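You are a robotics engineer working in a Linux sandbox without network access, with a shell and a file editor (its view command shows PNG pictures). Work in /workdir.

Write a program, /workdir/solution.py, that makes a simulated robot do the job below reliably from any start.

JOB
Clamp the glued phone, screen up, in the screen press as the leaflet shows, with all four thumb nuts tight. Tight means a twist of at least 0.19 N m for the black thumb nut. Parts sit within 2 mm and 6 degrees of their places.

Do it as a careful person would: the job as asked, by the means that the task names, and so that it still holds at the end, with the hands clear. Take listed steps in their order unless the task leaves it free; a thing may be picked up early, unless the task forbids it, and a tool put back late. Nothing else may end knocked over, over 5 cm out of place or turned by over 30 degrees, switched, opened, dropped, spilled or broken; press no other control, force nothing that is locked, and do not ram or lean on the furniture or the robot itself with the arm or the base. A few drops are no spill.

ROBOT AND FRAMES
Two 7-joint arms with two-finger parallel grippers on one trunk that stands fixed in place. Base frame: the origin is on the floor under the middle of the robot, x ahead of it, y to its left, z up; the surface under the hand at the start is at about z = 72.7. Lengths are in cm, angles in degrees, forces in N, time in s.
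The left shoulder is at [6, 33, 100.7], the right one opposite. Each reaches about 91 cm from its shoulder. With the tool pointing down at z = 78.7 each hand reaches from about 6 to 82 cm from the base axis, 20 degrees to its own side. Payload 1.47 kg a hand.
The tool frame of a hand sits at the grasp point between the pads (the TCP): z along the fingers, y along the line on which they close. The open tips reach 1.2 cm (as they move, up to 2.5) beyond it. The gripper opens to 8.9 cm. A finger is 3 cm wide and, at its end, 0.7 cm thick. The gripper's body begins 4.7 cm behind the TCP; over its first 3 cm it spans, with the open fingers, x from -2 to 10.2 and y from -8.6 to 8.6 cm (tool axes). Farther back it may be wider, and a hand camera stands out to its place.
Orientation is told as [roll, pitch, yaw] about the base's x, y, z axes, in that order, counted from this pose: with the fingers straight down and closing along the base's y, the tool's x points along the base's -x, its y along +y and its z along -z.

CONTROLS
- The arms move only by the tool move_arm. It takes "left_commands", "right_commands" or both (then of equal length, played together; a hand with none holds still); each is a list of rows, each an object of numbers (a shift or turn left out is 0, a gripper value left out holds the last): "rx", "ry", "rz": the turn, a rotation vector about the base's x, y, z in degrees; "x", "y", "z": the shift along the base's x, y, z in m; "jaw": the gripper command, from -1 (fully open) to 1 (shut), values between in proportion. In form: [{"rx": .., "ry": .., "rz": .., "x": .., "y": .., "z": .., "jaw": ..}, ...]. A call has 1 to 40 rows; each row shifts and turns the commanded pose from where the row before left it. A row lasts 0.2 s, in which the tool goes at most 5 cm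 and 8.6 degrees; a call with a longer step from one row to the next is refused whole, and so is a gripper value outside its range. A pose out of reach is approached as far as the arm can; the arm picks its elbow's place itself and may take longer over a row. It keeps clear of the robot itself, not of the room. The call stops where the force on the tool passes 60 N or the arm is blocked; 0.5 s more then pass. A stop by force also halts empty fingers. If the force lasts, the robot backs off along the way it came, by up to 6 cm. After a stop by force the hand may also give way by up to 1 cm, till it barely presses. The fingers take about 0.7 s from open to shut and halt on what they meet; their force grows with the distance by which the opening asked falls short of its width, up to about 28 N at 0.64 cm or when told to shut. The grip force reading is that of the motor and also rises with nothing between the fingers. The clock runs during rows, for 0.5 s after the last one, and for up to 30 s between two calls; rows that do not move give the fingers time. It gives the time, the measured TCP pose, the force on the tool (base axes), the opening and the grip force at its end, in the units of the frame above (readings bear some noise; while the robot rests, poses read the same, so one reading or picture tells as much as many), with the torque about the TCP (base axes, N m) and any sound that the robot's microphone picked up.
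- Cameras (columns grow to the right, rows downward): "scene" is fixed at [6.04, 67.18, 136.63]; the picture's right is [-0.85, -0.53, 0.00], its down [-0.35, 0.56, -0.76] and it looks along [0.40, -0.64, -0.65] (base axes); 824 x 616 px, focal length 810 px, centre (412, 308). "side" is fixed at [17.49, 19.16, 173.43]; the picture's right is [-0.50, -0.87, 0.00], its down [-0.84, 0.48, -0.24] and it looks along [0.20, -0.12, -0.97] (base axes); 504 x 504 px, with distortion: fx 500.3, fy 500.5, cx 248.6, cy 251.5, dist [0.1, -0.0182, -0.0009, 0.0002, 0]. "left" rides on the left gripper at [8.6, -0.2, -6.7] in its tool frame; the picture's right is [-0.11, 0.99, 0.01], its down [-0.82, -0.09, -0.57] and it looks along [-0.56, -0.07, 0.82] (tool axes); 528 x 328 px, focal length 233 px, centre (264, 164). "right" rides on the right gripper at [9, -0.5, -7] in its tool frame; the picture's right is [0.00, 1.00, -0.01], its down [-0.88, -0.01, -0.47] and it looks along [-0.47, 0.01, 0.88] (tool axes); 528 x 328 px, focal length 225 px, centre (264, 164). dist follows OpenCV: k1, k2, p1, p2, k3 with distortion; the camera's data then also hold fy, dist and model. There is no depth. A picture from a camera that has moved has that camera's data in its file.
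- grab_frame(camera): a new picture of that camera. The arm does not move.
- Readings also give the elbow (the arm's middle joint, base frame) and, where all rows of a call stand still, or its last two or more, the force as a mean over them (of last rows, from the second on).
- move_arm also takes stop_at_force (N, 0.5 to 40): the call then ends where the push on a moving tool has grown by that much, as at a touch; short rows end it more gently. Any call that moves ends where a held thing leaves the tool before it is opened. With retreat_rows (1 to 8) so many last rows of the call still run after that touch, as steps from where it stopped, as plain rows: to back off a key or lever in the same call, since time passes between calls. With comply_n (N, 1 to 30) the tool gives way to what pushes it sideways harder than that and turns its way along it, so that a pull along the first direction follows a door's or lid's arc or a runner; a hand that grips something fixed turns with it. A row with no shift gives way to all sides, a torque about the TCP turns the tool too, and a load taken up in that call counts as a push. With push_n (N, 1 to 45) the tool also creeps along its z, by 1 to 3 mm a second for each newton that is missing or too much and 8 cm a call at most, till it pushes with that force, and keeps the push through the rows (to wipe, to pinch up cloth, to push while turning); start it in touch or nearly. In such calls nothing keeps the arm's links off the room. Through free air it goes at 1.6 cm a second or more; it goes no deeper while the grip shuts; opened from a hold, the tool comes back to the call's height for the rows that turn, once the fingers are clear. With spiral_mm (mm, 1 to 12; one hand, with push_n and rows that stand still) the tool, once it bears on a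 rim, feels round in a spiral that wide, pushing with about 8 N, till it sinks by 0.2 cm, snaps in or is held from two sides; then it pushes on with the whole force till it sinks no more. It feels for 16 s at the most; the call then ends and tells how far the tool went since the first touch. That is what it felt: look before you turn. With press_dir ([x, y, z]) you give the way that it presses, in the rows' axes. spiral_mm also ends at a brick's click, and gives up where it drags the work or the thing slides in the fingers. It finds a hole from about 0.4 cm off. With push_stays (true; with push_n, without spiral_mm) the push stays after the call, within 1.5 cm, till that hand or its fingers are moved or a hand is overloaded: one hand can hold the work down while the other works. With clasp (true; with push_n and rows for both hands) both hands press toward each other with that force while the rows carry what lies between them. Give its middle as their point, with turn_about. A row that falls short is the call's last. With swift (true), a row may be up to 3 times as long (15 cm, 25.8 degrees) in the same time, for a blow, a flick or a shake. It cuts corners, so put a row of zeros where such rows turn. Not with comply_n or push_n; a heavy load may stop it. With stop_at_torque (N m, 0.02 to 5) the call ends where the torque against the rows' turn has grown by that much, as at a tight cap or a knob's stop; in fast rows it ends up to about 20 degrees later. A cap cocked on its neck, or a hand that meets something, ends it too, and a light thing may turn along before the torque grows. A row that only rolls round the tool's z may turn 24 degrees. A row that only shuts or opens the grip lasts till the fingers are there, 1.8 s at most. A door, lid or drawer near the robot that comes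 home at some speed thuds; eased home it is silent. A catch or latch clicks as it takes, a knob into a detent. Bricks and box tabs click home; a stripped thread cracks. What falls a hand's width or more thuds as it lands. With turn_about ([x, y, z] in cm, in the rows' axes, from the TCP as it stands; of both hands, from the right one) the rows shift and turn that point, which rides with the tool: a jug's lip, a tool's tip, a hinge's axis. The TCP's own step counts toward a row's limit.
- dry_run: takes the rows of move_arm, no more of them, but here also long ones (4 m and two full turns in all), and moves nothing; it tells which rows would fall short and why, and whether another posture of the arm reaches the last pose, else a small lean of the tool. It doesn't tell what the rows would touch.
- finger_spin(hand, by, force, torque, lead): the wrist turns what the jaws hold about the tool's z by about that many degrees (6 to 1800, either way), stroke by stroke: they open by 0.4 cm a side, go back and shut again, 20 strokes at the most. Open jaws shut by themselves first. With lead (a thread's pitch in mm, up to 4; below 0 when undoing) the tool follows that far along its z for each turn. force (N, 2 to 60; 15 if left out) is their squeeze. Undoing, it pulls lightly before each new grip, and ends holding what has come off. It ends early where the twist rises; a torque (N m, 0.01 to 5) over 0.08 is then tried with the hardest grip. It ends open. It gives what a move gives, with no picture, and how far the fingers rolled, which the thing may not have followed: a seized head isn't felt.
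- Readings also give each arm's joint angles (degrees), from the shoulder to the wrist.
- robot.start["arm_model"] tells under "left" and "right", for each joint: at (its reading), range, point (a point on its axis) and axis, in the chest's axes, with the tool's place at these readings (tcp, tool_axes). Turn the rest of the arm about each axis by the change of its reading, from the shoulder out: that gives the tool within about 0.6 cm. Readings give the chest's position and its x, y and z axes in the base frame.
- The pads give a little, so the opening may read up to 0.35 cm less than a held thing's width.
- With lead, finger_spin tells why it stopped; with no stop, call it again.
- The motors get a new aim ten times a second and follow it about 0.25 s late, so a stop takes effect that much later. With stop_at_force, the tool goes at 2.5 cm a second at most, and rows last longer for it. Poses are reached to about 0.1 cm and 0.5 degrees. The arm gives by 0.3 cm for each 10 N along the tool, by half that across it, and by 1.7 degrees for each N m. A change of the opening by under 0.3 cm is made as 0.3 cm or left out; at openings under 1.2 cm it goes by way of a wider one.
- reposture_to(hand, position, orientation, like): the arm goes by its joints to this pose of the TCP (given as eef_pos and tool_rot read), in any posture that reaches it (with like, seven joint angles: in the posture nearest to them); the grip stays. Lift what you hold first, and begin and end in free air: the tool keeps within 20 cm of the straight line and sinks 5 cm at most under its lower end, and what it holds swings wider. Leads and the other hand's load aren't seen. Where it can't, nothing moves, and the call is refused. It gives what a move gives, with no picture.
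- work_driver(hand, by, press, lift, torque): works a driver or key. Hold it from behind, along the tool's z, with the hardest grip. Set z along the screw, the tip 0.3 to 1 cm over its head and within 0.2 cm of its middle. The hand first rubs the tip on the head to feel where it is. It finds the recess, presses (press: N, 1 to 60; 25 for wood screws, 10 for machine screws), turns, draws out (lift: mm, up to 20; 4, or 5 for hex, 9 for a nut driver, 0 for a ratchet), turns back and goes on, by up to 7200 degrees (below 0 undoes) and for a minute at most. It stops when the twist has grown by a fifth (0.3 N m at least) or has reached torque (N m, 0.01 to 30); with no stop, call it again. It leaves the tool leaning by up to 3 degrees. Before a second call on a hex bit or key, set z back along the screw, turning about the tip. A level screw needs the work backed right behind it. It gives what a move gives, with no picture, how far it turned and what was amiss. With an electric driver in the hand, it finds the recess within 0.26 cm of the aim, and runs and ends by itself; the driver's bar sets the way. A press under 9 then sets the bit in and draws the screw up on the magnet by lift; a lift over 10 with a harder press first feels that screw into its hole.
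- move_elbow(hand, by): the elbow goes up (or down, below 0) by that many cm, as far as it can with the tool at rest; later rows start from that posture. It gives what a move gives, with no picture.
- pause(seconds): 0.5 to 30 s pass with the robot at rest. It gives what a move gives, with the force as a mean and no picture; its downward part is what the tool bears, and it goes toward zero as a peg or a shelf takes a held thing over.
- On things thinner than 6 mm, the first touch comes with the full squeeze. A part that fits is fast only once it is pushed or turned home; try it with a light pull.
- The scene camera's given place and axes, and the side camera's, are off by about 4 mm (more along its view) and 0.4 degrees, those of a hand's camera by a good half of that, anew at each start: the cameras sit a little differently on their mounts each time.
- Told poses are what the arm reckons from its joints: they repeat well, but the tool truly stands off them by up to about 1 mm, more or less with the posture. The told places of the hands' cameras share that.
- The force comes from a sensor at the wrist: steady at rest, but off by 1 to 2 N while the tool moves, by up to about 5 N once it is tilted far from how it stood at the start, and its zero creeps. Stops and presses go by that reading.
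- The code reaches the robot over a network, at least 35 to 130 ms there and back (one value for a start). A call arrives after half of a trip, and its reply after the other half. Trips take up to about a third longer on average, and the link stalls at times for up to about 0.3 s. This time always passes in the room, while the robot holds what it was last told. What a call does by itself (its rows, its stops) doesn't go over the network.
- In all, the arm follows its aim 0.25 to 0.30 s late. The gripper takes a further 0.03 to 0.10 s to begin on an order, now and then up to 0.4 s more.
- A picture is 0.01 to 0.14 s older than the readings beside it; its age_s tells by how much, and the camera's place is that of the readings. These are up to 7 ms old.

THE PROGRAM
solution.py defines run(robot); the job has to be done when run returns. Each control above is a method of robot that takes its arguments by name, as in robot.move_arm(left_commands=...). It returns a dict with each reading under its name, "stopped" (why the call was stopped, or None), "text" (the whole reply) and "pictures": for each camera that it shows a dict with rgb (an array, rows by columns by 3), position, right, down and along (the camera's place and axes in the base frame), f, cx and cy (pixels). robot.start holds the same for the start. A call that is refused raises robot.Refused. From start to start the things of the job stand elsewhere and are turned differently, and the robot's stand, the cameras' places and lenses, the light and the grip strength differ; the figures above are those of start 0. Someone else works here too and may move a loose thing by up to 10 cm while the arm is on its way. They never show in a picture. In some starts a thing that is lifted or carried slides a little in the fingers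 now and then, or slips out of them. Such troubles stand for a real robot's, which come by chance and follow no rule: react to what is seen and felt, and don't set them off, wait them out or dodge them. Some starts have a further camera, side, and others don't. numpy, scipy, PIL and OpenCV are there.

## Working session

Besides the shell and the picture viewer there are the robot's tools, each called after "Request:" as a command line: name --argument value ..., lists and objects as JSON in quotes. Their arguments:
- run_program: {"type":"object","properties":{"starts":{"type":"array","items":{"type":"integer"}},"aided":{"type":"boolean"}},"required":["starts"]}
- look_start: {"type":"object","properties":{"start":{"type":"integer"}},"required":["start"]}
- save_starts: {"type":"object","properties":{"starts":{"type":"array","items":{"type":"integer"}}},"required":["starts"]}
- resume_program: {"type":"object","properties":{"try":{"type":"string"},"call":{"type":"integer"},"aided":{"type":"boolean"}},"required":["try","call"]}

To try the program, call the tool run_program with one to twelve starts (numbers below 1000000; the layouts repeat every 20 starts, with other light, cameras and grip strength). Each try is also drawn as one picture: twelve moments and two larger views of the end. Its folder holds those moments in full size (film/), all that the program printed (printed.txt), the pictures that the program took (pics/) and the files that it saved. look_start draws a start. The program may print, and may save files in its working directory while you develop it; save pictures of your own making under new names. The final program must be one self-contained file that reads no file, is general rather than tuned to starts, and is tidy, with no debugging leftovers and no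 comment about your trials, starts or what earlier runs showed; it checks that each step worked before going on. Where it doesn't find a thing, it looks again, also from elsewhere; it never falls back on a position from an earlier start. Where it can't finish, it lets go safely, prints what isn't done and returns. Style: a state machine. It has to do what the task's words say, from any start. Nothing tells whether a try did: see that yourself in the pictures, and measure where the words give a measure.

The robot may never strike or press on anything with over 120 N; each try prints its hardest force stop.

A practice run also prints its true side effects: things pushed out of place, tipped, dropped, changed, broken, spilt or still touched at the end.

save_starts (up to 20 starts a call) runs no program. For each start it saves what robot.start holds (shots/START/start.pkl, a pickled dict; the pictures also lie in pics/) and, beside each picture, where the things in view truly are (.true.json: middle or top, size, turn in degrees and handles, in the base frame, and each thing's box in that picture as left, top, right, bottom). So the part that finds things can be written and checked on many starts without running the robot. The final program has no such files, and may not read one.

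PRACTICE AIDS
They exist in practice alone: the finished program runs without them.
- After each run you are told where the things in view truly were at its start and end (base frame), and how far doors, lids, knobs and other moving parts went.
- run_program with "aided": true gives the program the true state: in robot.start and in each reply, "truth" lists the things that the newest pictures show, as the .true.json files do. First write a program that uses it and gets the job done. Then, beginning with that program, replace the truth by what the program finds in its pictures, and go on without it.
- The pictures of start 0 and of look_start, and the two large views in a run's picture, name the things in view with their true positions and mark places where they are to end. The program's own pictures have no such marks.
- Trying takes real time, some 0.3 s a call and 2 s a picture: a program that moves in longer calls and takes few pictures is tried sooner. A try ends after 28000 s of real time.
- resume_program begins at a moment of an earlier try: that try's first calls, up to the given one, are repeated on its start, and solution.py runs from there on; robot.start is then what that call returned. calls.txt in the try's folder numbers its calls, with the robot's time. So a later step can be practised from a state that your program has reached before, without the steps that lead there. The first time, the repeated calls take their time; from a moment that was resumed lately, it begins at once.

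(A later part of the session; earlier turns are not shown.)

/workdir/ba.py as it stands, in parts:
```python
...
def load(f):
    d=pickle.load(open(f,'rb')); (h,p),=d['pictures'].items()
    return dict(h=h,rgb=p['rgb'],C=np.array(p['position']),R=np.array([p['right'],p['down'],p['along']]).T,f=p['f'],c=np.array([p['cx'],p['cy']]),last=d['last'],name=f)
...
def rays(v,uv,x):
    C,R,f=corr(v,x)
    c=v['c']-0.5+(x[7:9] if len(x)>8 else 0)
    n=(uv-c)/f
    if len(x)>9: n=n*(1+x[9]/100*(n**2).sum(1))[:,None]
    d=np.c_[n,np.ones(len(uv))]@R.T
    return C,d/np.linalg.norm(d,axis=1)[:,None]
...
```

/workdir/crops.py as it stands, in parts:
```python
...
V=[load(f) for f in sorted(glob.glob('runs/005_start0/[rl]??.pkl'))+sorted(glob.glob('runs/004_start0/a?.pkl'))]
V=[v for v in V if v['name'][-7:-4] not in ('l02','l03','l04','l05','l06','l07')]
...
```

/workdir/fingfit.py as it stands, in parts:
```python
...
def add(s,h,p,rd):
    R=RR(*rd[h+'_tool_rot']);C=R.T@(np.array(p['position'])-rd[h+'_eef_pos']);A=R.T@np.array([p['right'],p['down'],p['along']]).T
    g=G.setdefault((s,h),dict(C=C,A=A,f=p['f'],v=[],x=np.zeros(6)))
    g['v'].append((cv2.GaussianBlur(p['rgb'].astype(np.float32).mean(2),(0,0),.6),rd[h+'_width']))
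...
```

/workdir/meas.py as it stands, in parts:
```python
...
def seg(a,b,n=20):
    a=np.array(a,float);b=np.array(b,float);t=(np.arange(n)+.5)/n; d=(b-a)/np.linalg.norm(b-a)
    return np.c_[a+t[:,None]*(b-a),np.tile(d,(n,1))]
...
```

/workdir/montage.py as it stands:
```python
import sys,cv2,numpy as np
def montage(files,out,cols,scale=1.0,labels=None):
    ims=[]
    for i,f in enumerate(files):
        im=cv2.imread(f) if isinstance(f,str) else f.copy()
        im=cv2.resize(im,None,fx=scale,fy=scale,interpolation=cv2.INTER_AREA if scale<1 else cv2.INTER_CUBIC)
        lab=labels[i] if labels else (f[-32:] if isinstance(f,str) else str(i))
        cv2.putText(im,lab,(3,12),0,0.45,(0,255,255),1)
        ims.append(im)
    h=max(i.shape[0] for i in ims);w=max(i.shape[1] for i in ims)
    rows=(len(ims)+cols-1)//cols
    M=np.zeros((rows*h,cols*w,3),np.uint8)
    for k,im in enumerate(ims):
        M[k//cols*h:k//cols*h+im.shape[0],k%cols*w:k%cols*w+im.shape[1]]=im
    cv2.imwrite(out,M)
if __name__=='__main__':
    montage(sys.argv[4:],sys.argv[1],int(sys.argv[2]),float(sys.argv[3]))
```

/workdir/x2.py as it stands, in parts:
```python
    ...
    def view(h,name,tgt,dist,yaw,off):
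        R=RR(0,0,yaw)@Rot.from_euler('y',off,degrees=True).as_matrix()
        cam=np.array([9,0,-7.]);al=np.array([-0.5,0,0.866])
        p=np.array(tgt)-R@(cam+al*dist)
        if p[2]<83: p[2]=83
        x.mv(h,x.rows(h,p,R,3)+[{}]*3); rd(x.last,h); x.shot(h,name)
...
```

```bash
cd /workdir; cat > src/p1_geometry.py <<'E'
"""Clamp the glued phone in the screen press, in the leaflet's order.

Dowels, mould, phone, foam pad, stop sleeves, pressure plate, washers, thumb nuts.

Each hand's camera is calibrated on its own fingers. Every thing is then located by
fitting the edges of its model to pictures, and every part is guided home by a picture
that shows both the part and the press. Lengths are in cm, angles in degrees.
"""
import itertools
from dataclasses import dataclass, replace
from enum import Enum, auto

import cv2
import numpy as np
from scipy.spatial.transform import Rotation

# ---------------------------------------------------------------- geometry

X, Y, Z = np.eye(3)


def unit(v):
    return v / np.maximum(np.linalg.norm(v, axis=-1, keepdims=True), 1e-9)


def wrap(angle):
    return (angle + 180) % 360 - 180


def shifted(vector):
    pose = np.eye(4)
    pose[:3, 3] = vector
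    return pose


def turned(vector, about=(0, 0, 0)):
    pose = np.eye(4)
    pose[:3, :3] = cv2.Rodrigues(np.radians(np.asarray(vector, float)))[0]
    pose[:3, 3] = about - pose[:3, :3] @ about
    return pose


def inverse(pose):
    return np.linalg.inv(pose)


def carry(pose, points):
    return np.asarray(points) @ pose[:3, :3].T + pose[:3, 3]


def place_of(pose):
    return pose[:3, 3].copy()


def turn_between(a, b):
    """The rotation vector, in base axes, that turns pose a like pose b."""
    return Rotation.from_matrix(b[:3, :3] @ a[:3, :3].T).as_rotvec(degrees=True)


def distance(a, b):
    return np.linalg.norm(a[:3, 3] - b[:3, 3])


def angle_between(u, v):
    return np.degrees(np.arccos(np.clip(u @ v, -1, 1)))


def swing_between(u, v):
    """The least rotation vector that turns direction u into v."""
    return unit(np.cross(u, v)) * angle_between(u, v)


def heading(v):
    return np.degrees(np.arctan2(v[1], v[0]))


def yaw_of(pose):
    return heading(pose[:3, 0])


def tilt_of(pose):
    return angle_between(pose[:3, 2], Z)


def level(position, yaw=0.0):
    return shifted(position) @ turned(Z * yaw)


def compass(count):
    """So many level unit vectors, evenly spread."""
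    a = np.arange(count) * 2 * np.pi / count
    return np.c_[np.cos(a), np.sin(a), 0 * a]


def spread(low, high, step):
    return np.linspace(low, high, int(np.ceil((high - low) / step)) + 1)


def lattice(*axes):
    return np.stack(np.meshgrid(*axes, indexing="ij"), -1).reshape(-1, len(axes))


E
cat > src/p2_models.py <<'E'
# ---------------------------------------------------------------- models

class Shape:
    """Upright blocks and posts with marks on them: their edges and their surface."""

    def __init__(self):
        # An edge sample: point, step along the edge, normals of both faces, and the
        # height of the side face where the edge shows against that face too.
        self.edges = np.zeros((0, 13))
        self.solids = np.zeros((0, 7))  # middle, half sizes, whether round
        self.cloud = np.zeros((0, 3))

    def _edge(self, points, steps, face, side, rim=0.0):
        columns = [np.broadcast_to(c, points.shape) for c in (points, steps, face, side)]
        self.edges = np.vstack([self.edges, np.c_[np.hstack(columns), [rim] * len(points)]])

    def line(self, a, b, face=Z, side=Z, rim=0.0, step=0.25):
        a, b = np.array(a, float), np.array(b, float)
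        count = int(np.clip(np.linalg.norm(b - a) / step, 3, 100))
        points = a + np.outer(np.arange(count) + 0.5, b - a) / count
        self._edge(points, (b - a) / count, face, side, rim)
        return self

    def ring(self, x, y, z, radius, face=Z, outline=False, rim=0.0):
        out = compass(int(12 + 20 * radius))
        steps = np.cross(Z, out) * 2 * np.pi * radius / len(out)
        self._edge([x, y, z] + out * radius, steps, face, out if outline else face, rim)
        return self

    def frame(self, x, y, z, hx, hy, corner=0.1, face=Z, outline=False, rim=0.0):
        for out, far, half in ((X, hx, hy), (-X, hx, hy), (Y, hy, hx), (-Y, hy, hx)):
            middle, along = [x, y, z] + out * far, np.cross(Z, out) * (half - corner)
            self.line(middle - along, middle + along, face, out if outline else face, rim)
        return self

    def block(self, x, y, hx, hy, low, high, corner=0.1, rim=False, clear=False):
        self.frame(x, y, high, hx, hy, corner, Z, True, rim * (high - low))
        self.frame(x, y, low, hx, hy, corner, -Z, True)
        if high - low > 1.5:
            for a, b in CORNERS:
                foot = np.array([x + a * (hx - 0.04), y + b * (hy - 0.04), low + 0.2])
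                self.line(foot, foot + Z * (high - low - 0.4), a * X, b * Y)
        if not clear:
            solid = [x, y, (low + high) / 2, hx, hy, (high - low) / 2, 0]
            self.solids = np.vstack([self.solids, solid])
        xs, ys = spread(-hx, hx, 0.5), spread(-hy, hy, 0.5)
        points = np.vstack([lattice(xs, [-hy, hy], [low, high]),
                            lattice([-hx, hx], ys, [low, high]),
                            lattice(xs[2:-1:2], ys[2:-1:2], [high])])
        self.cloud = np.vstack([self.cloud, points + [x, y, 0]])
        return self

    def post(self, x, y, radius, low, high, chamfer=0.0, rim=False):
        self.ring(x, y, high - chamfer, radius, Z, True, rim * (high - low))
        self.ring(x, y, low + chamfer, radius, -Z, True)
        solid = [x, y, (low + high) / 2, radius, radius, (high - low) / 2 - chamfer, 1]
        self.solids = np.vstack([self.solids, solid])
        out = compass(int(6 + 10 * radius)) * radius
        self.cloud = np.vstack([self.cloud] + [out + [x, y, z] for z in spread(low, high, 1)])
        return self

    def add(self, other, offset=(0, 0, 0), scale=1.0):
        edges, solids = other.edges.copy(), other.solids.copy()
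        for rows in (edges, solids):
            rows[:, :6] *= scale
            rows[:, :3] += offset
        self.edges = np.vstack([self.edges, edges])
        self.solids = np.vstack([self.solids, solids])
        self.cloud = np.vstack([self.cloud, other.cloud * scale + offset])
        return self

    def scaled(self, scale):
        return Shape().add(self, scale=scale)

    def hides(self, points, eye, grow=-0.01):
        """Which of the points the shape covers, seen from the eye."""
        hidden = np.zeros(len(points), bool)
        ray = eye - points + 1e-9
        for solid in self.solids:
            start, half = points - solid[:3], solid[3:6] + grow
            a, b = (-half - start) / ray, (half - start) / ray
            enter = np.maximum(np.minimum(a, b).max(1), 0)
            leave = np.minimum(np.maximum(a, b).min(1), 1)
            if solid[6]:
                square = (ray[:, :2] ** 2).sum(1)
                nearest = -(start[:, :2] * ray[:, :2]).sum(1) / square
                chord = nearest ** 2 - ((start[:, :2] ** 2).sum(1) - half[0] ** 2) / square
                chord = np.sqrt(np.maximum(chord, 0))
                enter = np.maximum(enter, nearest - chord)
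                leave = np.minimum(leave, nearest + chord)
            hidden |= enter < leave
        return hidden

    def edges_from(self, eye, focal):
        """Points and steps of the edges that a camera at the eye sees."""
        edges = self.edges
        look = eye - edges[:, :3]
        face, side = (look * edges[:, 6:9]).sum(1), (look * edges[:, 9:12]).sum(1)
        mark = (edges[:, 6:9] == edges[:, 9:12]).all(1)
        apart = edges[:, 12] * side * focal / (look ** 2).sum(1) > 3
        seen = [edges[(face * side < 0) | ((face > 0) & (mark | apart)), :6]]
        for x, y, z, radius, _, half, _ in self.solids[self.solids[:, 6] > 0]:
            toward = (eye - [x, y, z]) * [1, 1, 0]
            cosine = radius / max(np.linalg.norm(toward), 1e-6)
            count = int(2 * half / 0.15)
            if cosine < 0.9 and count:
                heights = np.outer(((np.arange(count) + 0.5) * 2 / count - 1) * half, Z)
                for sine in np.sqrt(1 - cosine ** 2) * np.array([-1, 1]):
                    out = cosine * unit(toward) + sine * np.cross(Z, unit(toward))
                    seen.append(np.c_[[x, y, z] + radius * out + heights, [Z * 0.15] * count])
        seen = np.vstack(seen)
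        return seen[~self.hides(seen[:, :3], eye)]


# The kit at scale 1. Its frame: the middle of the press's top face, x toward the leaflet.
CORNERS = ((1, 1), (-1, -1), (1, -1), (-1, 1))
STUDS = [(5.63 * a, 4.66 * b) for a, b in CORNERS]
HOLES = [(6.97, 0.0), (-6.97, 0.0)]
STUD_TOP, TRAY_TOP, TABLE_TOP = 4.64, -1.2, -1.97
TRAY = (-2.385, 0.12, 14.39, 33.96)  # middle and half sizes, as for those below
PRESS = (0.0, 0.0, 8.925, 6.395)
LABEL = (11.1, 27.0, 0.8, 6.1)
RISERS = [(2.4, 13.2, 4.7, 2.2), (2.4, 21.6, 4.7, 2.2), (2.4, 30.0, 4.7, 2.2),
          (3.2, -15.6, 4.3, 3.6)]
RISER_TOP = -0.42
PEG_ROW = (-10.45, -16.42, -22.39, -28.36)
WASHER_PEGS = [(-7.8, y) for y in PEG_ROW]
SLEEVE_PEGS = [(-12.0, y) for y in (10.5, 15.85, 21.2, 26.5)]
SOCKETS = [(-13.1, 3.8), (-13.1, -3.8)]
LEAFLET_HALF, LEAFLET_HEIGHT, LEAFLET_LEAN = 20.5, 33.0, 35.0
HEIGHTS = dict(dowel=2.62, mould=0.4, phone=0.76, pad=0.57, sleeve=1.87, plate=0.76,
               washer=0.4, nut=1.45)


def press_shape():
    shape = Shape().block(*PRESS, TRAY_TOP, 0, rim=True)
    for x, y in STUDS:
        shape.post(x, y, 0.38, -0.1, STUD_TOP, chamfer=0.08).ring(x, y, STUD_TOP, 0.275)
    for x, y in HOLES:
        shape.ring(x, y, 0, 0.405)
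    return shape


def tray_shape():
    return Shape().block(*TRAY, TABLE_TOP, TRAY_TOP, rim=True)


def holders_shape():
    """The pegs, sockets and risers that are fixed on the tray."""
    shape = Shape()
    for x, y in WASHER_PEGS:
        shape.post(x, y, 0.7, TRAY_TOP, RISER_TOP).post(x, y, 0.33, RISER_TOP, -0.05)
    for y in PEG_ROW:
        shape.post(-13.35, y, 0.3, TRAY_TOP, -0.4)
    for x, y in SLEEVE_PEGS:
        shape.post(x, y, 0.33, TRAY_TOP, -0.2)
    for x, y in SOCKETS:
        shape.post(x, y, 0.8, TRAY_TOP, -0.5)
    for riser in RISERS:
        shape.block(*riser, TRAY_TOP, RISER_TOP)
    return shape


def leaflet_shape():
    """The leaning card; its origin is the middle of its lower edge."""
    up = turned(Y * LEAFLET_LEAN)[:3, 2]
    front, across = np.cross(up, Y), Y * LEAFLET_HALF
    shape = Shape().line(-across, across, front, front)
    for foot in (-across, across):
        shape.line(foot, foot + up * LEAFLET_HEIGHT, front, front)
    grid = lattice(spread(0, LEAFLET_HEIGHT, 1.5), spread(-LEAFLET_HALF, LEAFLET_HALF, 1.5))
    shape.cloud = grid @ [up, Y]
    return shape


def part_shape(kind):
    """A part; its origin is the middle of its underside, x its long axis."""
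    shape, top = Shape(), HEIGHTS[kind]
    if kind == "dowel":
        shape.post(0, 0, 0.375, 0, top, chamfer=0.08)
    elif kind == "sleeve":
        shape.post(0, 0, 0.85, 0, top).ring(0, 0, top, 0.43).ring(0, 0, 0, 0.43, -Z)
    elif kind == "washer":
        shape.post(0, 0, 1.045, 0, top, rim=True).ring(0, 0, top, 0.445)
    elif kind == "nut":
        shape.post(0, 0, 1.4, 0.5, top).post(0, 0, 0.8, 0, 0.5)
        shape.ring(0, 0, top, 0.38).ring(0, 0, top, 0.61)
    elif kind == "phone":
        shape.block(0, 0, 5.87, 2.78, 0, top, corner=0.7, rim=True)
        shape.frame(-0.204, 0, top, 4.835, 2.506)  # the screen; the earpiece is toward +x
    elif kind == "plate":
        shape.block(0, 0, 7.35, 6.1, 0, top, corner=0.6, clear=True)
        shape.block(0, 0, 2.86, 0.71, top, 2.85)
    elif kind == "pad":
        shape.block(0, 0, 7.92, 2.7, 0, top, corner=0.7)
    elif kind == "mould":
        shape.block(0, 0, 7.92, 2.8, 0, top, corner=0.7)
        for a, b in CORNERS:
            shape.block(4.25 * a, 3.02 * b, 0.68, 0.18, 0, 0.76)
        for a in (-1, 1):
            shape.block(6.1 * a, 0, 0.15, 2.1, top, 0.76)
    if kind in ("mould", "pad"):
        for x, y in HOLES:
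            shape.ring(x, y, top, 0.425)
    return shape


def tip_reach(width):
    """How far the fingertips reach beyond the TCP at an opening."""
    return np.sqrt(5.37 ** 2 - (width / 2 - 0.927) ** 2) - 2.896


def finger_outline(width):
    """The fingers' edges that the hand's camera sees against the room, in the tool frame."""
    shape = Shape()
    for a, b in (((-1.368, 0.017, -3.2), (-1.368, 0.017, -0.5)),
                 ((-1.1, 0.017, 0), (1.0, 0.017, 0)),
                 ((1.577, 0.27, 0), (1.577, 0.52, 0)),
                 ((1.7, 0.693, -0.4), (1.7, 0.693, -1.3)),
                 ((0.894, 1.391, -2.0), (0.894, 1.391, -3.1))):
        for side in (-1, 1):
            ends = (np.array([a, b]) + [0, width / 2, tip_reach(width)]) * [1, side, 1]
            shape.line(*ends, X, X, step=0.1)
    return shape


def finger_boxes(width):
    """Fingers and knuckles in the tool frame, each as middle and half sizes."""
    gap, tip = width / 2, tip_reach(width)
    return np.array([box for side in (-1, 1) for box in (
        (0, side * (gap + 0.35), tip - 0.8, 1.6, 0.35, 0.85),
        (0, side * (gap + 0.5), tip - 2.7, 1.6, 0.5, 1.1),
        (0, side * (gap + 1.2), tip - 4.9, 1.8, 1.2, 1.1),
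        (0, side * (gap + 2.1), tip - 7.5, 2.0, 2.1, 1.5))])


HAND_BOXES = np.array([(9.4, 0, -8.2, 2.7, 2.6, 2.7),  # camera
                       (6.0, 0, -11.5, 3.0, 1.0, 3.0),  # its bracket
                       (0, 0, -19.0, 4.2, 6.2, 11.0),  # housing and wrist
                       (-5.7, 0, -15.0, 1.8, 2.6, 3.2)])  # box on the housing's back


E
cat > src/p3_vision.py <<'E'
# ---------------------------------------------------------------- pictures

class View:
    """A picture with its camera's pose, and the things known to stand in its way."""

    def __init__(self, picture, pose=None):
        rgb = picture["rgb"]
        self.pose = camera_pose(picture) if pose is None else pose
        self.focal = picture["f"]
        self.centre = np.array([picture["cx"], picture["cy"]]) - 0.5
        self.size = np.array(rgb.shape[1::-1])
        if "dist" in picture:
            ideal = np.diag([self.focal, self.focal, 1.0])
            ideal[:2, 2] = self.centre
            lens = ideal.copy()
            lens[1, 1] = picture["fy"]
            rgb = cv2.undistort(rgb, lens, np.array(picture["dist"], float), None, ideal)
        self.image = cv2.GaussianBlur(rgb.astype(np.float32), (0, 0), 0.6)
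        steps = np.linalg.norm(np.diff(self.image[::4], axis=1), axis=2)
        self.grain = 0.7 + np.median(steps)
        self.covers = []  # (shape, pose, margin)
        self.grey = np.full(3, 140.0)  # the tray's colour in this picture
        self._features = {}

    def project(self, points):
        local = carry(inverse(self.pose), points)
        return local[:, :2] / np.maximum(local[:, 2:], 1e-3) * self.focal + self.centre

    def sees(self, points, border=3):
        pixels = self.project(points)
        seen = ((pixels > border) & (pixels < self.size - 1 - border)).all(1)
        for shape, pose, margin in self.covers:
            into = inverse(pose)
            seen[seen] = ~shape.hides(carry(into, points[seen]), (into @ self.pose)[:3, 3], margin)
        return seen

    def colours(self, points):
        """The colours at those of the points that are in sight."""
        pixels = self.project(points[self.sees(points)]).round().astype(int)
        return self.image[pixels[:, 1], pixels[:, 0]]

    def feature(self, kind):
        if kind not in self._features:
            self._features[kind] = likeness(kind, self.image, self.grey)
        return self._features[kind]


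def camera_pose(picture):
    pose = shifted(picture["position"])
    axes = np.array([picture["right"], picture["down"], picture["along"]]).T
    pose[:3, :3] = Rotation.from_matrix(axes).as_matrix()
    return pose


def sample(image, pixels):
    pixels = np.ascontiguousarray(pixels, np.float32)
    return cv2.remap(image, pixels, None, cv2.INTER_CUBIC, borderMode=cv2.BORDER_REPLICATE)


def likeness(kind, colours, grey):
    """How much colours look like a kind of thing: about 0 on the tray, 1 on the thing."""
    r, g, b = np.moveaxis(np.log((colours + 8) / (grey + 8)).astype(np.float32), -1, 0)
    if kind == "sleeve":
        return np.clip((r - g - 0.25) / 0.55, 0, 1.5)
    if kind == "dowel":
        return np.clip((np.minimum(r, g + 0.1) - b) / 0.6 - 3 * np.maximum(r - g - 0.5, 0), 0, 1.5)
    if kind == "mould":
        return np.clip(np.minimum(b - r - 0.2, 4 * (b - g) + 0.2) / 0.6, 0, 1.5)
    if kind == "table":
        return np.clip(np.minimum(g - r, 2 * (g - b) + 0.6) / 0.25, -0.5, 2.5)
    if kind == "washer":
        return np.clip((r + np.clip(r - b, -0.1, 0.2)) / 0.35, -1.5, 3)
    return -np.maximum(np.maximum(r, g), b) / 0.8


@dataclass
class Fit:
    pose: np.ndarray
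    scale: float = 1.0
    score: float = 0.0  # the share of the edges in sight that the pictures bear out
    length: float = 0.0  # of the edges in sight, in pixels


class Profiles:
    """The strength of a picture's edges across each visible edge of a posed shape."""

    def __init__(self, view, shape, pose, scale, pivot, span, kind):
        eye = (inverse(pose) @ view.pose)[:3, 3] / scale
        edges = shape.edges_from(eye, view.focal) * scale
        edges = edges[view.sees(carry(pose, edges[:, :3]))]
        self.count = len(edges)
        if not self.count:
            return
        points = carry(pose, edges[:, :3])
        pixels = view.project(points)
        along = (view.project(carry(pose, edges[:, :3] + 0.01 * edges[:, 3:])) - pixels) * 100
        self.length = np.minimum(np.linalg.norm(along, axis=1), 3.0)
        along = unit(along)
        self.across = along[:, ::-1] * [1, -1]
        self.step = 0.25 if span < 6 else 0.5
        gap = int(1 / self.step)
        offsets = np.arange(-np.ceil(span) - 0.5, np.ceil(span) + 0.6, self.step)
        self.offsets = offsets[gap // 2:-gap // 2]
        spots = pixels[:, None] + offsets[:, None] * self.across[:, None]
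        image = view.image if kind is None else 70 * view.feature(kind)
        values = np.atleast_3d(sum(sample(image, spots + k * along[:, None]) for k in (-1, 0, 1)))
        self.slope = np.linalg.norm(values[:, gap:] - values[:, :-gap], axis=2) / 3 / view.grain
        local = carry(inverse(view.pose), points)
        moves = np.c_[self.across, -(self.across * local[:, :2]).sum(1) / local[:, 2]]
        moves = moves * view.focal / local[:, 2:] @ view.pose[:3, :3].T
        self.jacobian = np.c_[moves, np.radians(np.cross(points - pivot, moves)),
                              (moves * (points - place_of(pose))).sum(1)]

    def merit(self, changes, blur):
        """How well the edges would meet after each of these changes of the pose."""
        strength = cv2.GaussianBlur(self.slope ** 2 / (self.slope ** 2 + 25), (31, 1), blur)
        column = (self.jacobian @ changes.T - self.offsets[0]) / self.step
        column = np.clip(column.round().astype(int), 0, len(self.offsets) - 1)
        return self.length @ np.take_along_axis(strength, column, 1)

    def nearest(self, width):
        """For each sample the offset of the likeliest edge, and how distinct that is."""
        slope, rows = self.slope, np.arange(self.count)
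        peaks = (slope[:, 1:-1] >= slope[:, 2:]) & (slope[:, 1:-1] >= slope[:, :-2])
        rank = peaks * slope[:, 1:-1] * np.exp(-0.5 * (self.offsets[1:-1] / width) ** 2)
        best = rank.argmax(1) + 1
        a, b, c = (slope[rows, best + k] for k in (-1, 0, 1))
        between = np.clip(0.5 * (a - c) / np.minimum(a - 2 * b + c, -1e-6), -1, 1)
        return self.offsets[best] + self.step * between, np.clip((b - 0.9) / 1.3, 0, 1)


def fit(shape, guess, views, shift, swing, kind=None, stretch=0.0, axes=np.eye(3),
        pivot=None, slack=0.25, noise=0.5):
    """Fit a shape's edges to pictures.

    shift, swing (along and about the axes) and stretch tell how far off the guess may be.
    kind names the colour that guides the first, coarse search. Each of several pictures
    may be off as a whole by slack pixels. shape may be a list, one for each picture.
    """
    shapes = shape if isinstance(shape, list) else [shape] * len(views)
    if pivot is None:
        pivot = carry(guess, (shapes[0].cloud.min(0) + shapes[0].cloud.max(0)) / 2)
    basis = np.zeros((7, 7))
    basis[:3, :3], basis[3:6, 3:6], basis[6, 6] = axes * shift, axes * swing, stretch

    def posed(state):
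        change = basis @ state[:7]
        return shifted(change[:3]) @ turned(change[3:6], pivot) @ guess, 1 + change[6]

    def measure(state, span, colour):
        found = [Profiles(v, s, *posed(state), pivot, span, colour) for v, s in zip(views, shapes)]
        return [(i, p) for i, p in enumerate(found) if p.count]

    state = np.zeros(7 + 2 * len(views))
    profiles = measure(state, 2, None)
    if not profiles:
        return Fit(guess)
    doubt = max(np.linalg.norm(p.jacobian @ basis, axis=1).mean() for _, p in profiles)
    trials = np.random.default_rng(0).normal(size=(700, 7))
    trials[0], breadth = 0, 1.2
    while doubt * breadth > 1.0:
        changes = trials * breadth
        profiles = measure(state, np.clip(3 * doubt * breadth, 6, 45), kind)
        merit = sum(p.merit(changes @ basis.T, 1 + 0.4 * doubt * breadth) for _, p in profiles)
        merit = merit * (1 - 0.01 * ((state[:7] + changes)[:, basis.any(0)] ** 2).sum(1))
        state[:7] += changes[merit.argmax()]
        breadth *= 0.4
    for width, colour in ((2.0, kind), (1.5, kind), (1.2, None), (0.9, None), (0.9, None)):
        rows = []
        for i, p in measure(state, 5, colour):
            jacobian = np.zeros((p.count, len(state)))
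            jacobian[:, :7] = p.jacobian @ basis
            jacobian[:, 7 + 2 * i:9 + 2 * i] = p.across * slack * (len(views) > 1)
            rows.append(np.c_[np.transpose(p.nearest(width)), p.length, jacobian])
        if not rows:
            return Fit(guess)
        rows = np.vstack(rows)
        (offset, distinct, length), jacobian = rows[:, :3].T, rows[:, 3:]
        offset = offset + jacobian[:, :7] @ state[:7]
        for tolerance in width * np.array([1.0, 0.7, 0.5, 0.4]):
            miss = offset - jacobian @ state
            weight = distinct * length / 3 / noise ** 2 / (1 + (miss / tolerance) ** 2)
            normal = jacobian.T @ (jacobian * weight[:, None]) + np.eye(len(state))
            state = np.linalg.solve(normal, jacobian.T @ (weight * offset))
    met = np.clip(1.5 - np.abs(offset - jacobian @ state), 0, 1)
    return Fit(*posed(state), (met * distinct) @ length / length.sum(), length.sum())


E
cat > dev.py <<'E'
import glob,pickle,json,os,sys,time
exec(''.join(open(f).read() for f in sorted(glob.glob('/workdir/src/p*.py'))))
from montage import montage
np.set_printoptions(precision=2,suppress=True,linewidth=200)
def overlay(view,items,size=None,pad=12,k=2):
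    P=[]
    for shape,pose in items:
        e=shape.edges_from((inverse(pose)@view.pose)[:3,3],view.focal);p=carry(pose,e[:,:3]);P.append(view.project(p[view.sees(p)]))
    im=np.clip(view.image[...,::-1],0,255).astype(np.uint8);lo=np.zeros(2)
    if size and len(P[0]):
        lo=np.maximum(P[0].min(0)-pad,0).astype(int);hi=(P[0].max(0)+pad).astype(int);im=im[lo[1]:hi[1],lo[0]:hi[0]]
    if size: k=size/max(im.shape)
    im=cv2.resize(im,None,fx=k,fy=k,interpolation=cv2.INTER_CUBIC)
    for j,uv in enumerate(P):
        for q in (uv-lo+.5)*k: cv2.circle(im,(int(q[0]),int(q[1])),1 if k>3 else 0,[(0,255,255),(255,0,255),(0,255,0)][j%3],-1)
    return im
E
cat > t1.py <<'E'
from dev import *
import meas
from meas import seg
def lf(p,c):
    up=np.array([np.sin(np.radians(p.lean)),0,np.cos(np.radians(p.lean))])*p.h;a=np.array([0,p.w,0])
    return np.vstack([seg(-a,a,60),seg(a,a+up,50),seg(-a,up-a,50),seg(up-a,up+a,60)])
for f in glob.glob('runs/004_start0/b?.pkl'):
    v=meas.load(f);v['im']=cv2.GaussianBlur(v['rgb'].astype(np.float32),(0,0),0.6);meas.V.append(v)
N={v['name'][-6:-4]:v for v in meas.V}
def tri(obs):
    A=0;b=0
    for n,(u,w) in obs:
        C,d=meas.rays(N[n],np.array([[527-u/1.8,327-w/1.8]]),meas.X['right']);M=np.eye(3)-d.T@d;A=A+M;b=b+M@C
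    return np.linalg.solve(A,b)
print(tri([('b0',(191,438)),('b2',(203,1158-590)),('b3',(1008-950,978-590))]),tri([('b0',(716,453)),('b2',(815,1181-590)),('b3',(1718-950,996-590))]))
print(tri([('b0',(124,24)),('b2',(133,710-590))]),tri([('b0',(778,22)),('b2',(912,707-590)),('b1',(1617-950,118))]))
E
python3 t1.py
```

```text
[65.8  27.66 73.39] [ 64.34 -13.92  72.96]
[78.58 25.69 99.44] [ 79.1  -14.44  98.83]
```

```bash
cd /workdir; ls; ls src runs; cat src/p1_geometry.py
```

```text
ba.py
crops.py
dev.py
fing.py
fingfit.py
meas.py
montage.py
ortho.py
perr.py
pics
runs
shots
solution.py
src
start0
t1.py
tmp
x1.py
x2.py
x3.py
xlib.py
runs:
002_start1
004_start0
005_start0
006_start1
006_start10
006_start13
006_start5
006_start8
006_start9

src:
p1_geometry.py
p2_models.py
p3_vision.py
"""Clamp the glued phone in the screen press, in the leaflet's order.

Dowels, mould, phone, foam pad, stop sleeves, pressure plate, washers, thumb nuts.

Each hand's camera is calibrated on its own fingers. Every thing is then located by
fitting the edges of its model to pictures, and every part is guided home by a picture
that shows both the part and the press. Lengths are in cm, angles in degrees.
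"""
import itertools
from dataclasses import dataclass, replace
from enum import Enum, auto

import cv2
import numpy as np
from scipy.spatial.transform import Rotation

# ---------------------------------------------------------------- geometry

X, Y, Z = np.eye(3)


def unit(v):
    return v / np.maximum(np.linalg.norm(v, axis=-1, keepdims=True), 1e-9)


def wrap(angle):
    return (angle + 180) % 360 - 180


def shifted(vector):
    pose = np.eye(4)
    pose[:3, 3] = vector
    return pose


def turned(vector, about=(0, 0, 0)):
    pose = np.eye(4)
    pose[:3, :3] = cv2.Rodrigues(np.radians(np.asarray(vector, float)))[0]
    pose[:3, 3] = about - pose[:3, :3] @ about
    return pose


def inverse(pose):
    return np.linalg.inv(pose)


def carry(pose, points):
    return np.asarray(points) @ pose[:3, :3].T + pose[:3, 3]


def place_of(pose):
    return pose[:3, 3].copy()


def turn_between(a, b):
    """The rotation vector, in base axes, that turns pose a like pose b."""
    return Rotation.from_matrix(b[:3, :3] @ a[:3, :3].T).as_rotvec(degrees=True)


def distance(a, b):
    return np.linalg.norm(a[:3, 3] - b[:3, 3])


def angle_between(u, v):
    return np.degrees(np.arccos(np.clip(u @ v, -1, 1)))


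def swing_between(u, v):
    """The least rotation vector that turns direction u into v."""
    return unit(np.cross(u, v)) * angle_between(u, v)


def heading(v):
    return np.degrees(np.arctan2(v[1], v[0]))


def yaw_of(pose):
    return heading(pose[:3, 0])


def tilt_of(pose):
    return angle_between(pose[:3, 2], Z)


def level(position, yaw=0.0):
    return shifted(position) @ turned(Z * yaw)


def compass(count):
    """So many level unit vectors, evenly spread."""
    a = np.arange(count) * 2 * np.pi / count
    return np.c_[np.cos(a), np.sin(a), 0 * a]


def spread(low, high, step):
    return np.linspace(low, high, int(np.ceil((high - low) / step)) + 1)


def lattice(*axes):
    return np.stack(np.meshgrid(*axes, indexing="ij"), -1).reshape(-1, len(axes))
```

```bash
cd /workdir; cat src/p2_models.py
```

```text
# ---------------------------------------------------------------- models

class Shape:
    """Upright blocks and posts with marks on them: their edges and their surface."""

    def __init__(self):
        # An edge sample: point, step along the edge, normals of both faces, and the
        # height of the side face where the edge shows against that face too.
        self.edges = np.zeros((0, 13))
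        self.solids = np.zeros((0, 7))  # middle, half sizes, whether round
        self.cloud = np.zeros((0, 3))

    def _edge(self, points, steps, face, side, rim=0.0):
        columns = [np.broadcast_to(c, points.shape) for c in (points, steps, face, side)]
        self.edges = np.vstack([self.edges, np.c_[np.hstack(columns), [rim] * len(points)]])

    def line(self, a, b, face=Z, side=Z, rim=0.0, step=0.25):
        a, b = np.array(a, float), np.array(b, float)
        count = int(np.clip(np.linalg.norm(b - a) / step, 3, 100))
        points = a + np.outer(np.arange(count) + 0.5, b - a) / count
        self._edge(points, (b - a) / count, face, side, rim)
        return self

    def ring(self, x, y, z, radius, face=Z, outline=False, rim=0.0):
        out = compass(int(12 + 20 * radius))
        steps = np.cross(Z, out) * 2 * np.pi * radius / len(out)
        self._edge([x, y, z] + out * radius, steps, face, out if outline else face, rim)
        return self

    def frame(self, x, y, z, hx, hy, corner=0.1, face=Z, outline=False, rim=0.0):
        for out, far, half in ((X, hx, hy), (-X, hx, hy), (Y, hy, hx), (-Y, hy, hx)):
            middle, along = [x, y, z] + out * far, np.cross(Z, out) * (half - corner)
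            self.line(middle - along, middle + along, face, out if outline else face, rim)
        return self

    def block(self, x, y, hx, hy, low, high, corner=0.1, rim=False, clear=False):
        self.frame(x, y, high, hx, hy, corner, Z, True, rim * (high - low))
        self.frame(x, y, low, hx, hy, corner, -Z, True)
        if high - low > 1.5:
            for a, b in CORNERS:
                foot = np.array([x + a * (hx - 0.04), y + b * (hy - 0.04), low + 0.2])
                self.line(foot, foot + Z * (high - low - 0.4), a * X, b * Y)
        if not clear:
            solid = [x, y, (low + high) / 2, hx, hy, (high - low) / 2, 0]
            self.solids = np.vstack([self.solids, solid])
        xs, ys = spread(-hx, hx, 0.5), spread(-hy, hy, 0.5)
        points = np.vstack([lattice(xs, [-hy, hy], [low, high]),
                            lattice([-hx, hx], ys, [low, high]),
                            lattice(xs[2:-1:2], ys[2:-1:2], [high])])
        self.cloud = np.vstack([self.cloud, points + [x, y, 0]])
        return self

    def post(self, x, y, radius, low, high, chamfer=0.0, rim=False):
        self.ring(x, y, high - chamfer, radius, Z, True, rim * (high - low))
        self.ring(x, y, low + chamfer, radius, -Z, True)
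        solid = [x, y, (low + high) / 2, radius, radius, (high - low) / 2 - chamfer, 1]
        self.solids = np.vstack([self.solids, solid])
        out = compass(int(6 + 10 * radius)) * radius
        self.cloud = np.vstack([self.cloud] + [out + [x, y, z] for z in spread(low, high, 1)])
        return self

    def add(self, other, offset=(0, 0, 0), scale=1.0):
        edges, solids = other.edges.copy(), other.solids.copy()
        for rows in (edges, solids):
            rows[:, :6] *= scale
            rows[:, :3] += offset
        self.edges = np.vstack([self.edges, edges])
        self.solids = np.vstack([self.solids, solids])
        self.cloud = np.vstack([self.cloud, other.cloud * scale + offset])
        return self

    def scaled(self, scale):
        return Shape().add(self, scale=scale)

    def hides(self, points, eye, grow=-0.01):
        """Which of the points the shape covers, seen from the eye."""
        hidden = np.zeros(len(points), bool)
        ray = eye - points + 1e-9
        for solid in self.solids:
            start, half = points - solid[:3], solid[3:6] + grow
            a, b = (-half - start) / ray, (half - start) / ray
            enter = np.maximum(np.minimum(a, b).max(1), 0)
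            leave = np.minimum(np.maximum(a, b).min(1), 1)
            if solid[6]:
                square = (ray[:, :2] ** 2).sum(1)
                nearest = -(start[:, :2] * ray[:, :2]).sum(1) / square
                chord = nearest ** 2 - ((start[:, :2] ** 2).sum(1) - half[0] ** 2) / square
                chord = np.sqrt(np.maximum(chord, 0))
                enter = np.maximum(enter, nearest - chord)
                leave = np.minimum(leave, nearest + chord)
            hidden |= enter < leave
        return hidden

    def edges_from(self, eye, focal):
        """Points and steps of the edges that a camera at the eye sees."""
        edges = self.edges
        look = eye - edges[:, :3]
        face, side = (look * edges[:, 6:9]).sum(1), (look * edges[:, 9:12]).sum(1)
        mark = (edges[:, 6:9] == edges[:, 9:12]).all(1)
        apart = edges[:, 12] * side * focal / (look ** 2).sum(1) > 3
        seen = [edges[(face * side < 0) | ((face > 0) & (mark | apart)), :6]]
        for x, y, z, radius, _, half, _ in self.solids[self.solids[:, 6] > 0]:
            toward = (eye - [x, y, z]) * [1, 1, 0]
            cosine = radius / max(np.linalg.norm(toward), 1e-6)
            count = int(2 * half / 0.15)
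            if cosine < 0.9 and count:
                heights = np.outer(((np.arange(count) + 0.5) * 2 / count - 1) * half, Z)
                for sine in np.sqrt(1 - cosine ** 2) * np.array([-1, 1]):
                    out = cosine * unit(toward) + sine * np.cross(Z, unit(toward))
                    seen.append(np.c_[[x, y, z] + radius * out + heights, [Z * 0.15] * count])
        seen = np.vstack(seen)
        return seen[~self.hides(seen[:, :3], eye)]


# The kit at scale 1. Its frame: the middle of the press's top face, x toward the leaflet.
CORNERS = ((1, 1), (-1, -1), (1, -1), (-1, 1))
STUDS = [(5.63 * a, 4.66 * b) for a, b in CORNERS]
HOLES = [(6.97, 0.0), (-6.97, 0.0)]
STUD_TOP, TRAY_TOP, TABLE_TOP = 4.64, -1.2, -1.97
TRAY = (-2.385, 0.12, 14.39, 33.96)  # middle and half sizes, as for those below
PRESS = (0.0, 0.0, 8.925, 6.395)
LABEL = (11.1, 27.0, 0.8, 6.1)
RISERS = [(2.4, 13.2, 4.7, 2.2), (2.4, 21.6, 4.7, 2.2), (2.4, 30.0, 4.7, 2.2),
          (3.2, -15.6, 4.3, 3.6)]
RISER_TOP = -0.42
PEG_ROW = (-10.45, -16.42, -22.39, -28.36)
WASHER_PEGS = [(-7.8, y) for y in PEG_ROW]
SLEEVE_PEGS = [(-12.0, y) for y in (10.5, 15.85, 21.2, 26.5)]
SOCKETS = [(-13.1, 3.8), (-13.1, -3.8)]
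LEAFLET_HALF, LEAFLET_HEIGHT, LEAFLET_LEAN = 20.5, 33.0, 35.0
HEIGHTS = dict(dowel=2.62, mould=0.4, phone=0.76, pad=0.57, sleeve=1.87, plate=0.76,
               washer=0.4, nut=1.45)


def press_shape():
    shape = Shape().block(*PRESS, TRAY_TOP, 0, rim=True)
    for x, y in STUDS:
        shape.post(x, y, 0.38, -0.1, STUD_TOP, chamfer=0.08).ring(x, y, STUD_TOP, 0.275)
    for x, y in HOLES:
        shape.ring(x, y, 0, 0.405)
    return shape


def tray_shape():
    return Shape().block(*TRAY, TABLE_TOP, TRAY_TOP, rim=True)


def holders_shape():
    """The pegs, sockets and risers that are fixed on the tray."""
    shape = Shape()
    for x, y in WASHER_PEGS:
        shape.post(x, y, 0.7, TRAY_TOP, RISER_TOP).post(x, y, 0.33, RISER_TOP, -0.05)
    for y in PEG_ROW:
        shape.post(-13.35, y, 0.3, TRAY_TOP, -0.4)
    for x, y in SLEEVE_PEGS:
        shape.post(x, y, 0.33, TRAY_TOP, -0.2)
    for x, y in SOCKETS:
        shape.post(x, y, 0.8, TRAY_TOP, -0.5)
    for riser in RISERS:
        shape.block(*riser, TRAY_TOP, RISER_TOP)
    return shape


def leaflet_shape():
    """The leaning card; its origin is the middle of its lower edge."""
    up = turned(Y * LEAFLET_LEAN)[:3, 2]
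    front, across = np.cross(up, Y), Y * LEAFLET_HALF
    shape = Shape().line(-across, across, front, front)
    for foot in (-across, across):
        shape.line(foot, foot + up * LEAFLET_HEIGHT, front, front)
    grid = lattice(spread(0, LEAFLET_HEIGHT, 1.5), spread(-LEAFLET_HALF, LEAFLET_HALF, 1.5))
    shape.cloud = grid @ [up, Y]
    return shape


def part_shape(kind):
    """A part; its origin is the middle of its underside, x its long axis."""
    shape, top = Shape(), HEIGHTS[kind]
    if kind == "dowel":
        shape.post(0, 0, 0.375, 0, top, chamfer=0.08)
    elif kind == "sleeve":
        shape.post(0, 0, 0.85, 0, top).ring(0, 0, top, 0.43).ring(0, 0, 0, 0.43, -Z)
    elif kind == "washer":
        shape.post(0, 0, 1.045, 0, top, rim=True).ring(0, 0, top, 0.445)
    elif kind == "nut":
        shape.post(0, 0, 1.4, 0.5, top).post(0, 0, 0.8, 0, 0.5)
        shape.ring(0, 0, top, 0.38).ring(0, 0, top, 0.61)
    elif kind == "phone":
        shape.block(0, 0, 5.87, 2.78, 0, top, corner=0.7, rim=True)
        shape.frame(-0.204, 0, top, 4.835, 2.506)  # the screen; the earpiece is toward +x
    elif kind == "plate":
        shape.block(0, 0, 7.35, 6.1, 0, top, corner=0.6, clear=True)
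        shape.block(0, 0, 2.86, 0.71, top, 2.85)
    elif kind == "pad":
        shape.block(0, 0, 7.92, 2.7, 0, top, corner=0.7)
    elif kind == "mould":
        shape.block(0, 0, 7.92, 2.8, 0, top, corner=0.7)
        for a, b in CORNERS:
            shape.block(4.25 * a, 3.02 * b, 0.68, 0.18, 0, 0.76)
        for a in (-1, 1):
            shape.block(6.1 * a, 0, 0.15, 2.1, top, 0.76)
    if kind in ("mould", "pad"):
        for x, y in HOLES:
            shape.ring(x, y, top, 0.425)
    return shape


def tip_reach(width):
    """How far the fingertips reach beyond the TCP at an opening."""
    return np.sqrt(5.37 ** 2 - (width / 2 - 0.927) ** 2) - 2.896


def finger_outline(width):
    """The fingers' edges that the hand's camera sees against the room, in the tool frame."""
    shape = Shape()
    for a, b in (((-1.368, 0.017, -3.2), (-1.368, 0.017, -0.5)),
                 ((-1.1, 0.017, 0), (1.0, 0.017, 0)),
                 ((1.577, 0.27, 0), (1.577, 0.52, 0)),
                 ((1.7, 0.693, -0.4), (1.7, 0.693, -1.3)),
                 ((0.894, 1.391, -2.0), (0.894, 1.391, -3.1))):
        for side in (-1, 1):
            ends = (np.array([a, b]) + [0, width / 2, tip_reach(width)]) * [1, side, 1]
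            shape.line(*ends, X, X, step=0.1)
    return shape


def finger_boxes(width):
    """Fingers and knuckles in the tool frame, each as middle and half sizes."""
    gap, tip = width / 2, tip_reach(width)
    return np.array([box for side in (-1, 1) for box in (
        (0, side * (gap + 0.35), tip - 0.8, 1.6, 0.35, 0.85),
        (0, side * (gap + 0.5), tip - 2.7, 1.6, 0.5, 1.1),
        (0, side * (gap + 1.2), tip - 4.9, 1.8, 1.2, 1.1),
        (0, side * (gap + 2.1), tip - 7.5, 2.0, 2.1, 1.5))])


HAND_BOXES = np.array([(9.4, 0, -8.2, 2.7, 2.6, 2.7),  # camera
                       (6.0, 0, -11.5, 3.0, 1.0, 3.0),  # its bracket
                       (0, 0, -19.0, 4.2, 6.2, 11.0),  # housing and wrist
                       (-5.7, 0, -15.0, 1.8, 2.6, 3.2)])  # box on the housing's back
```

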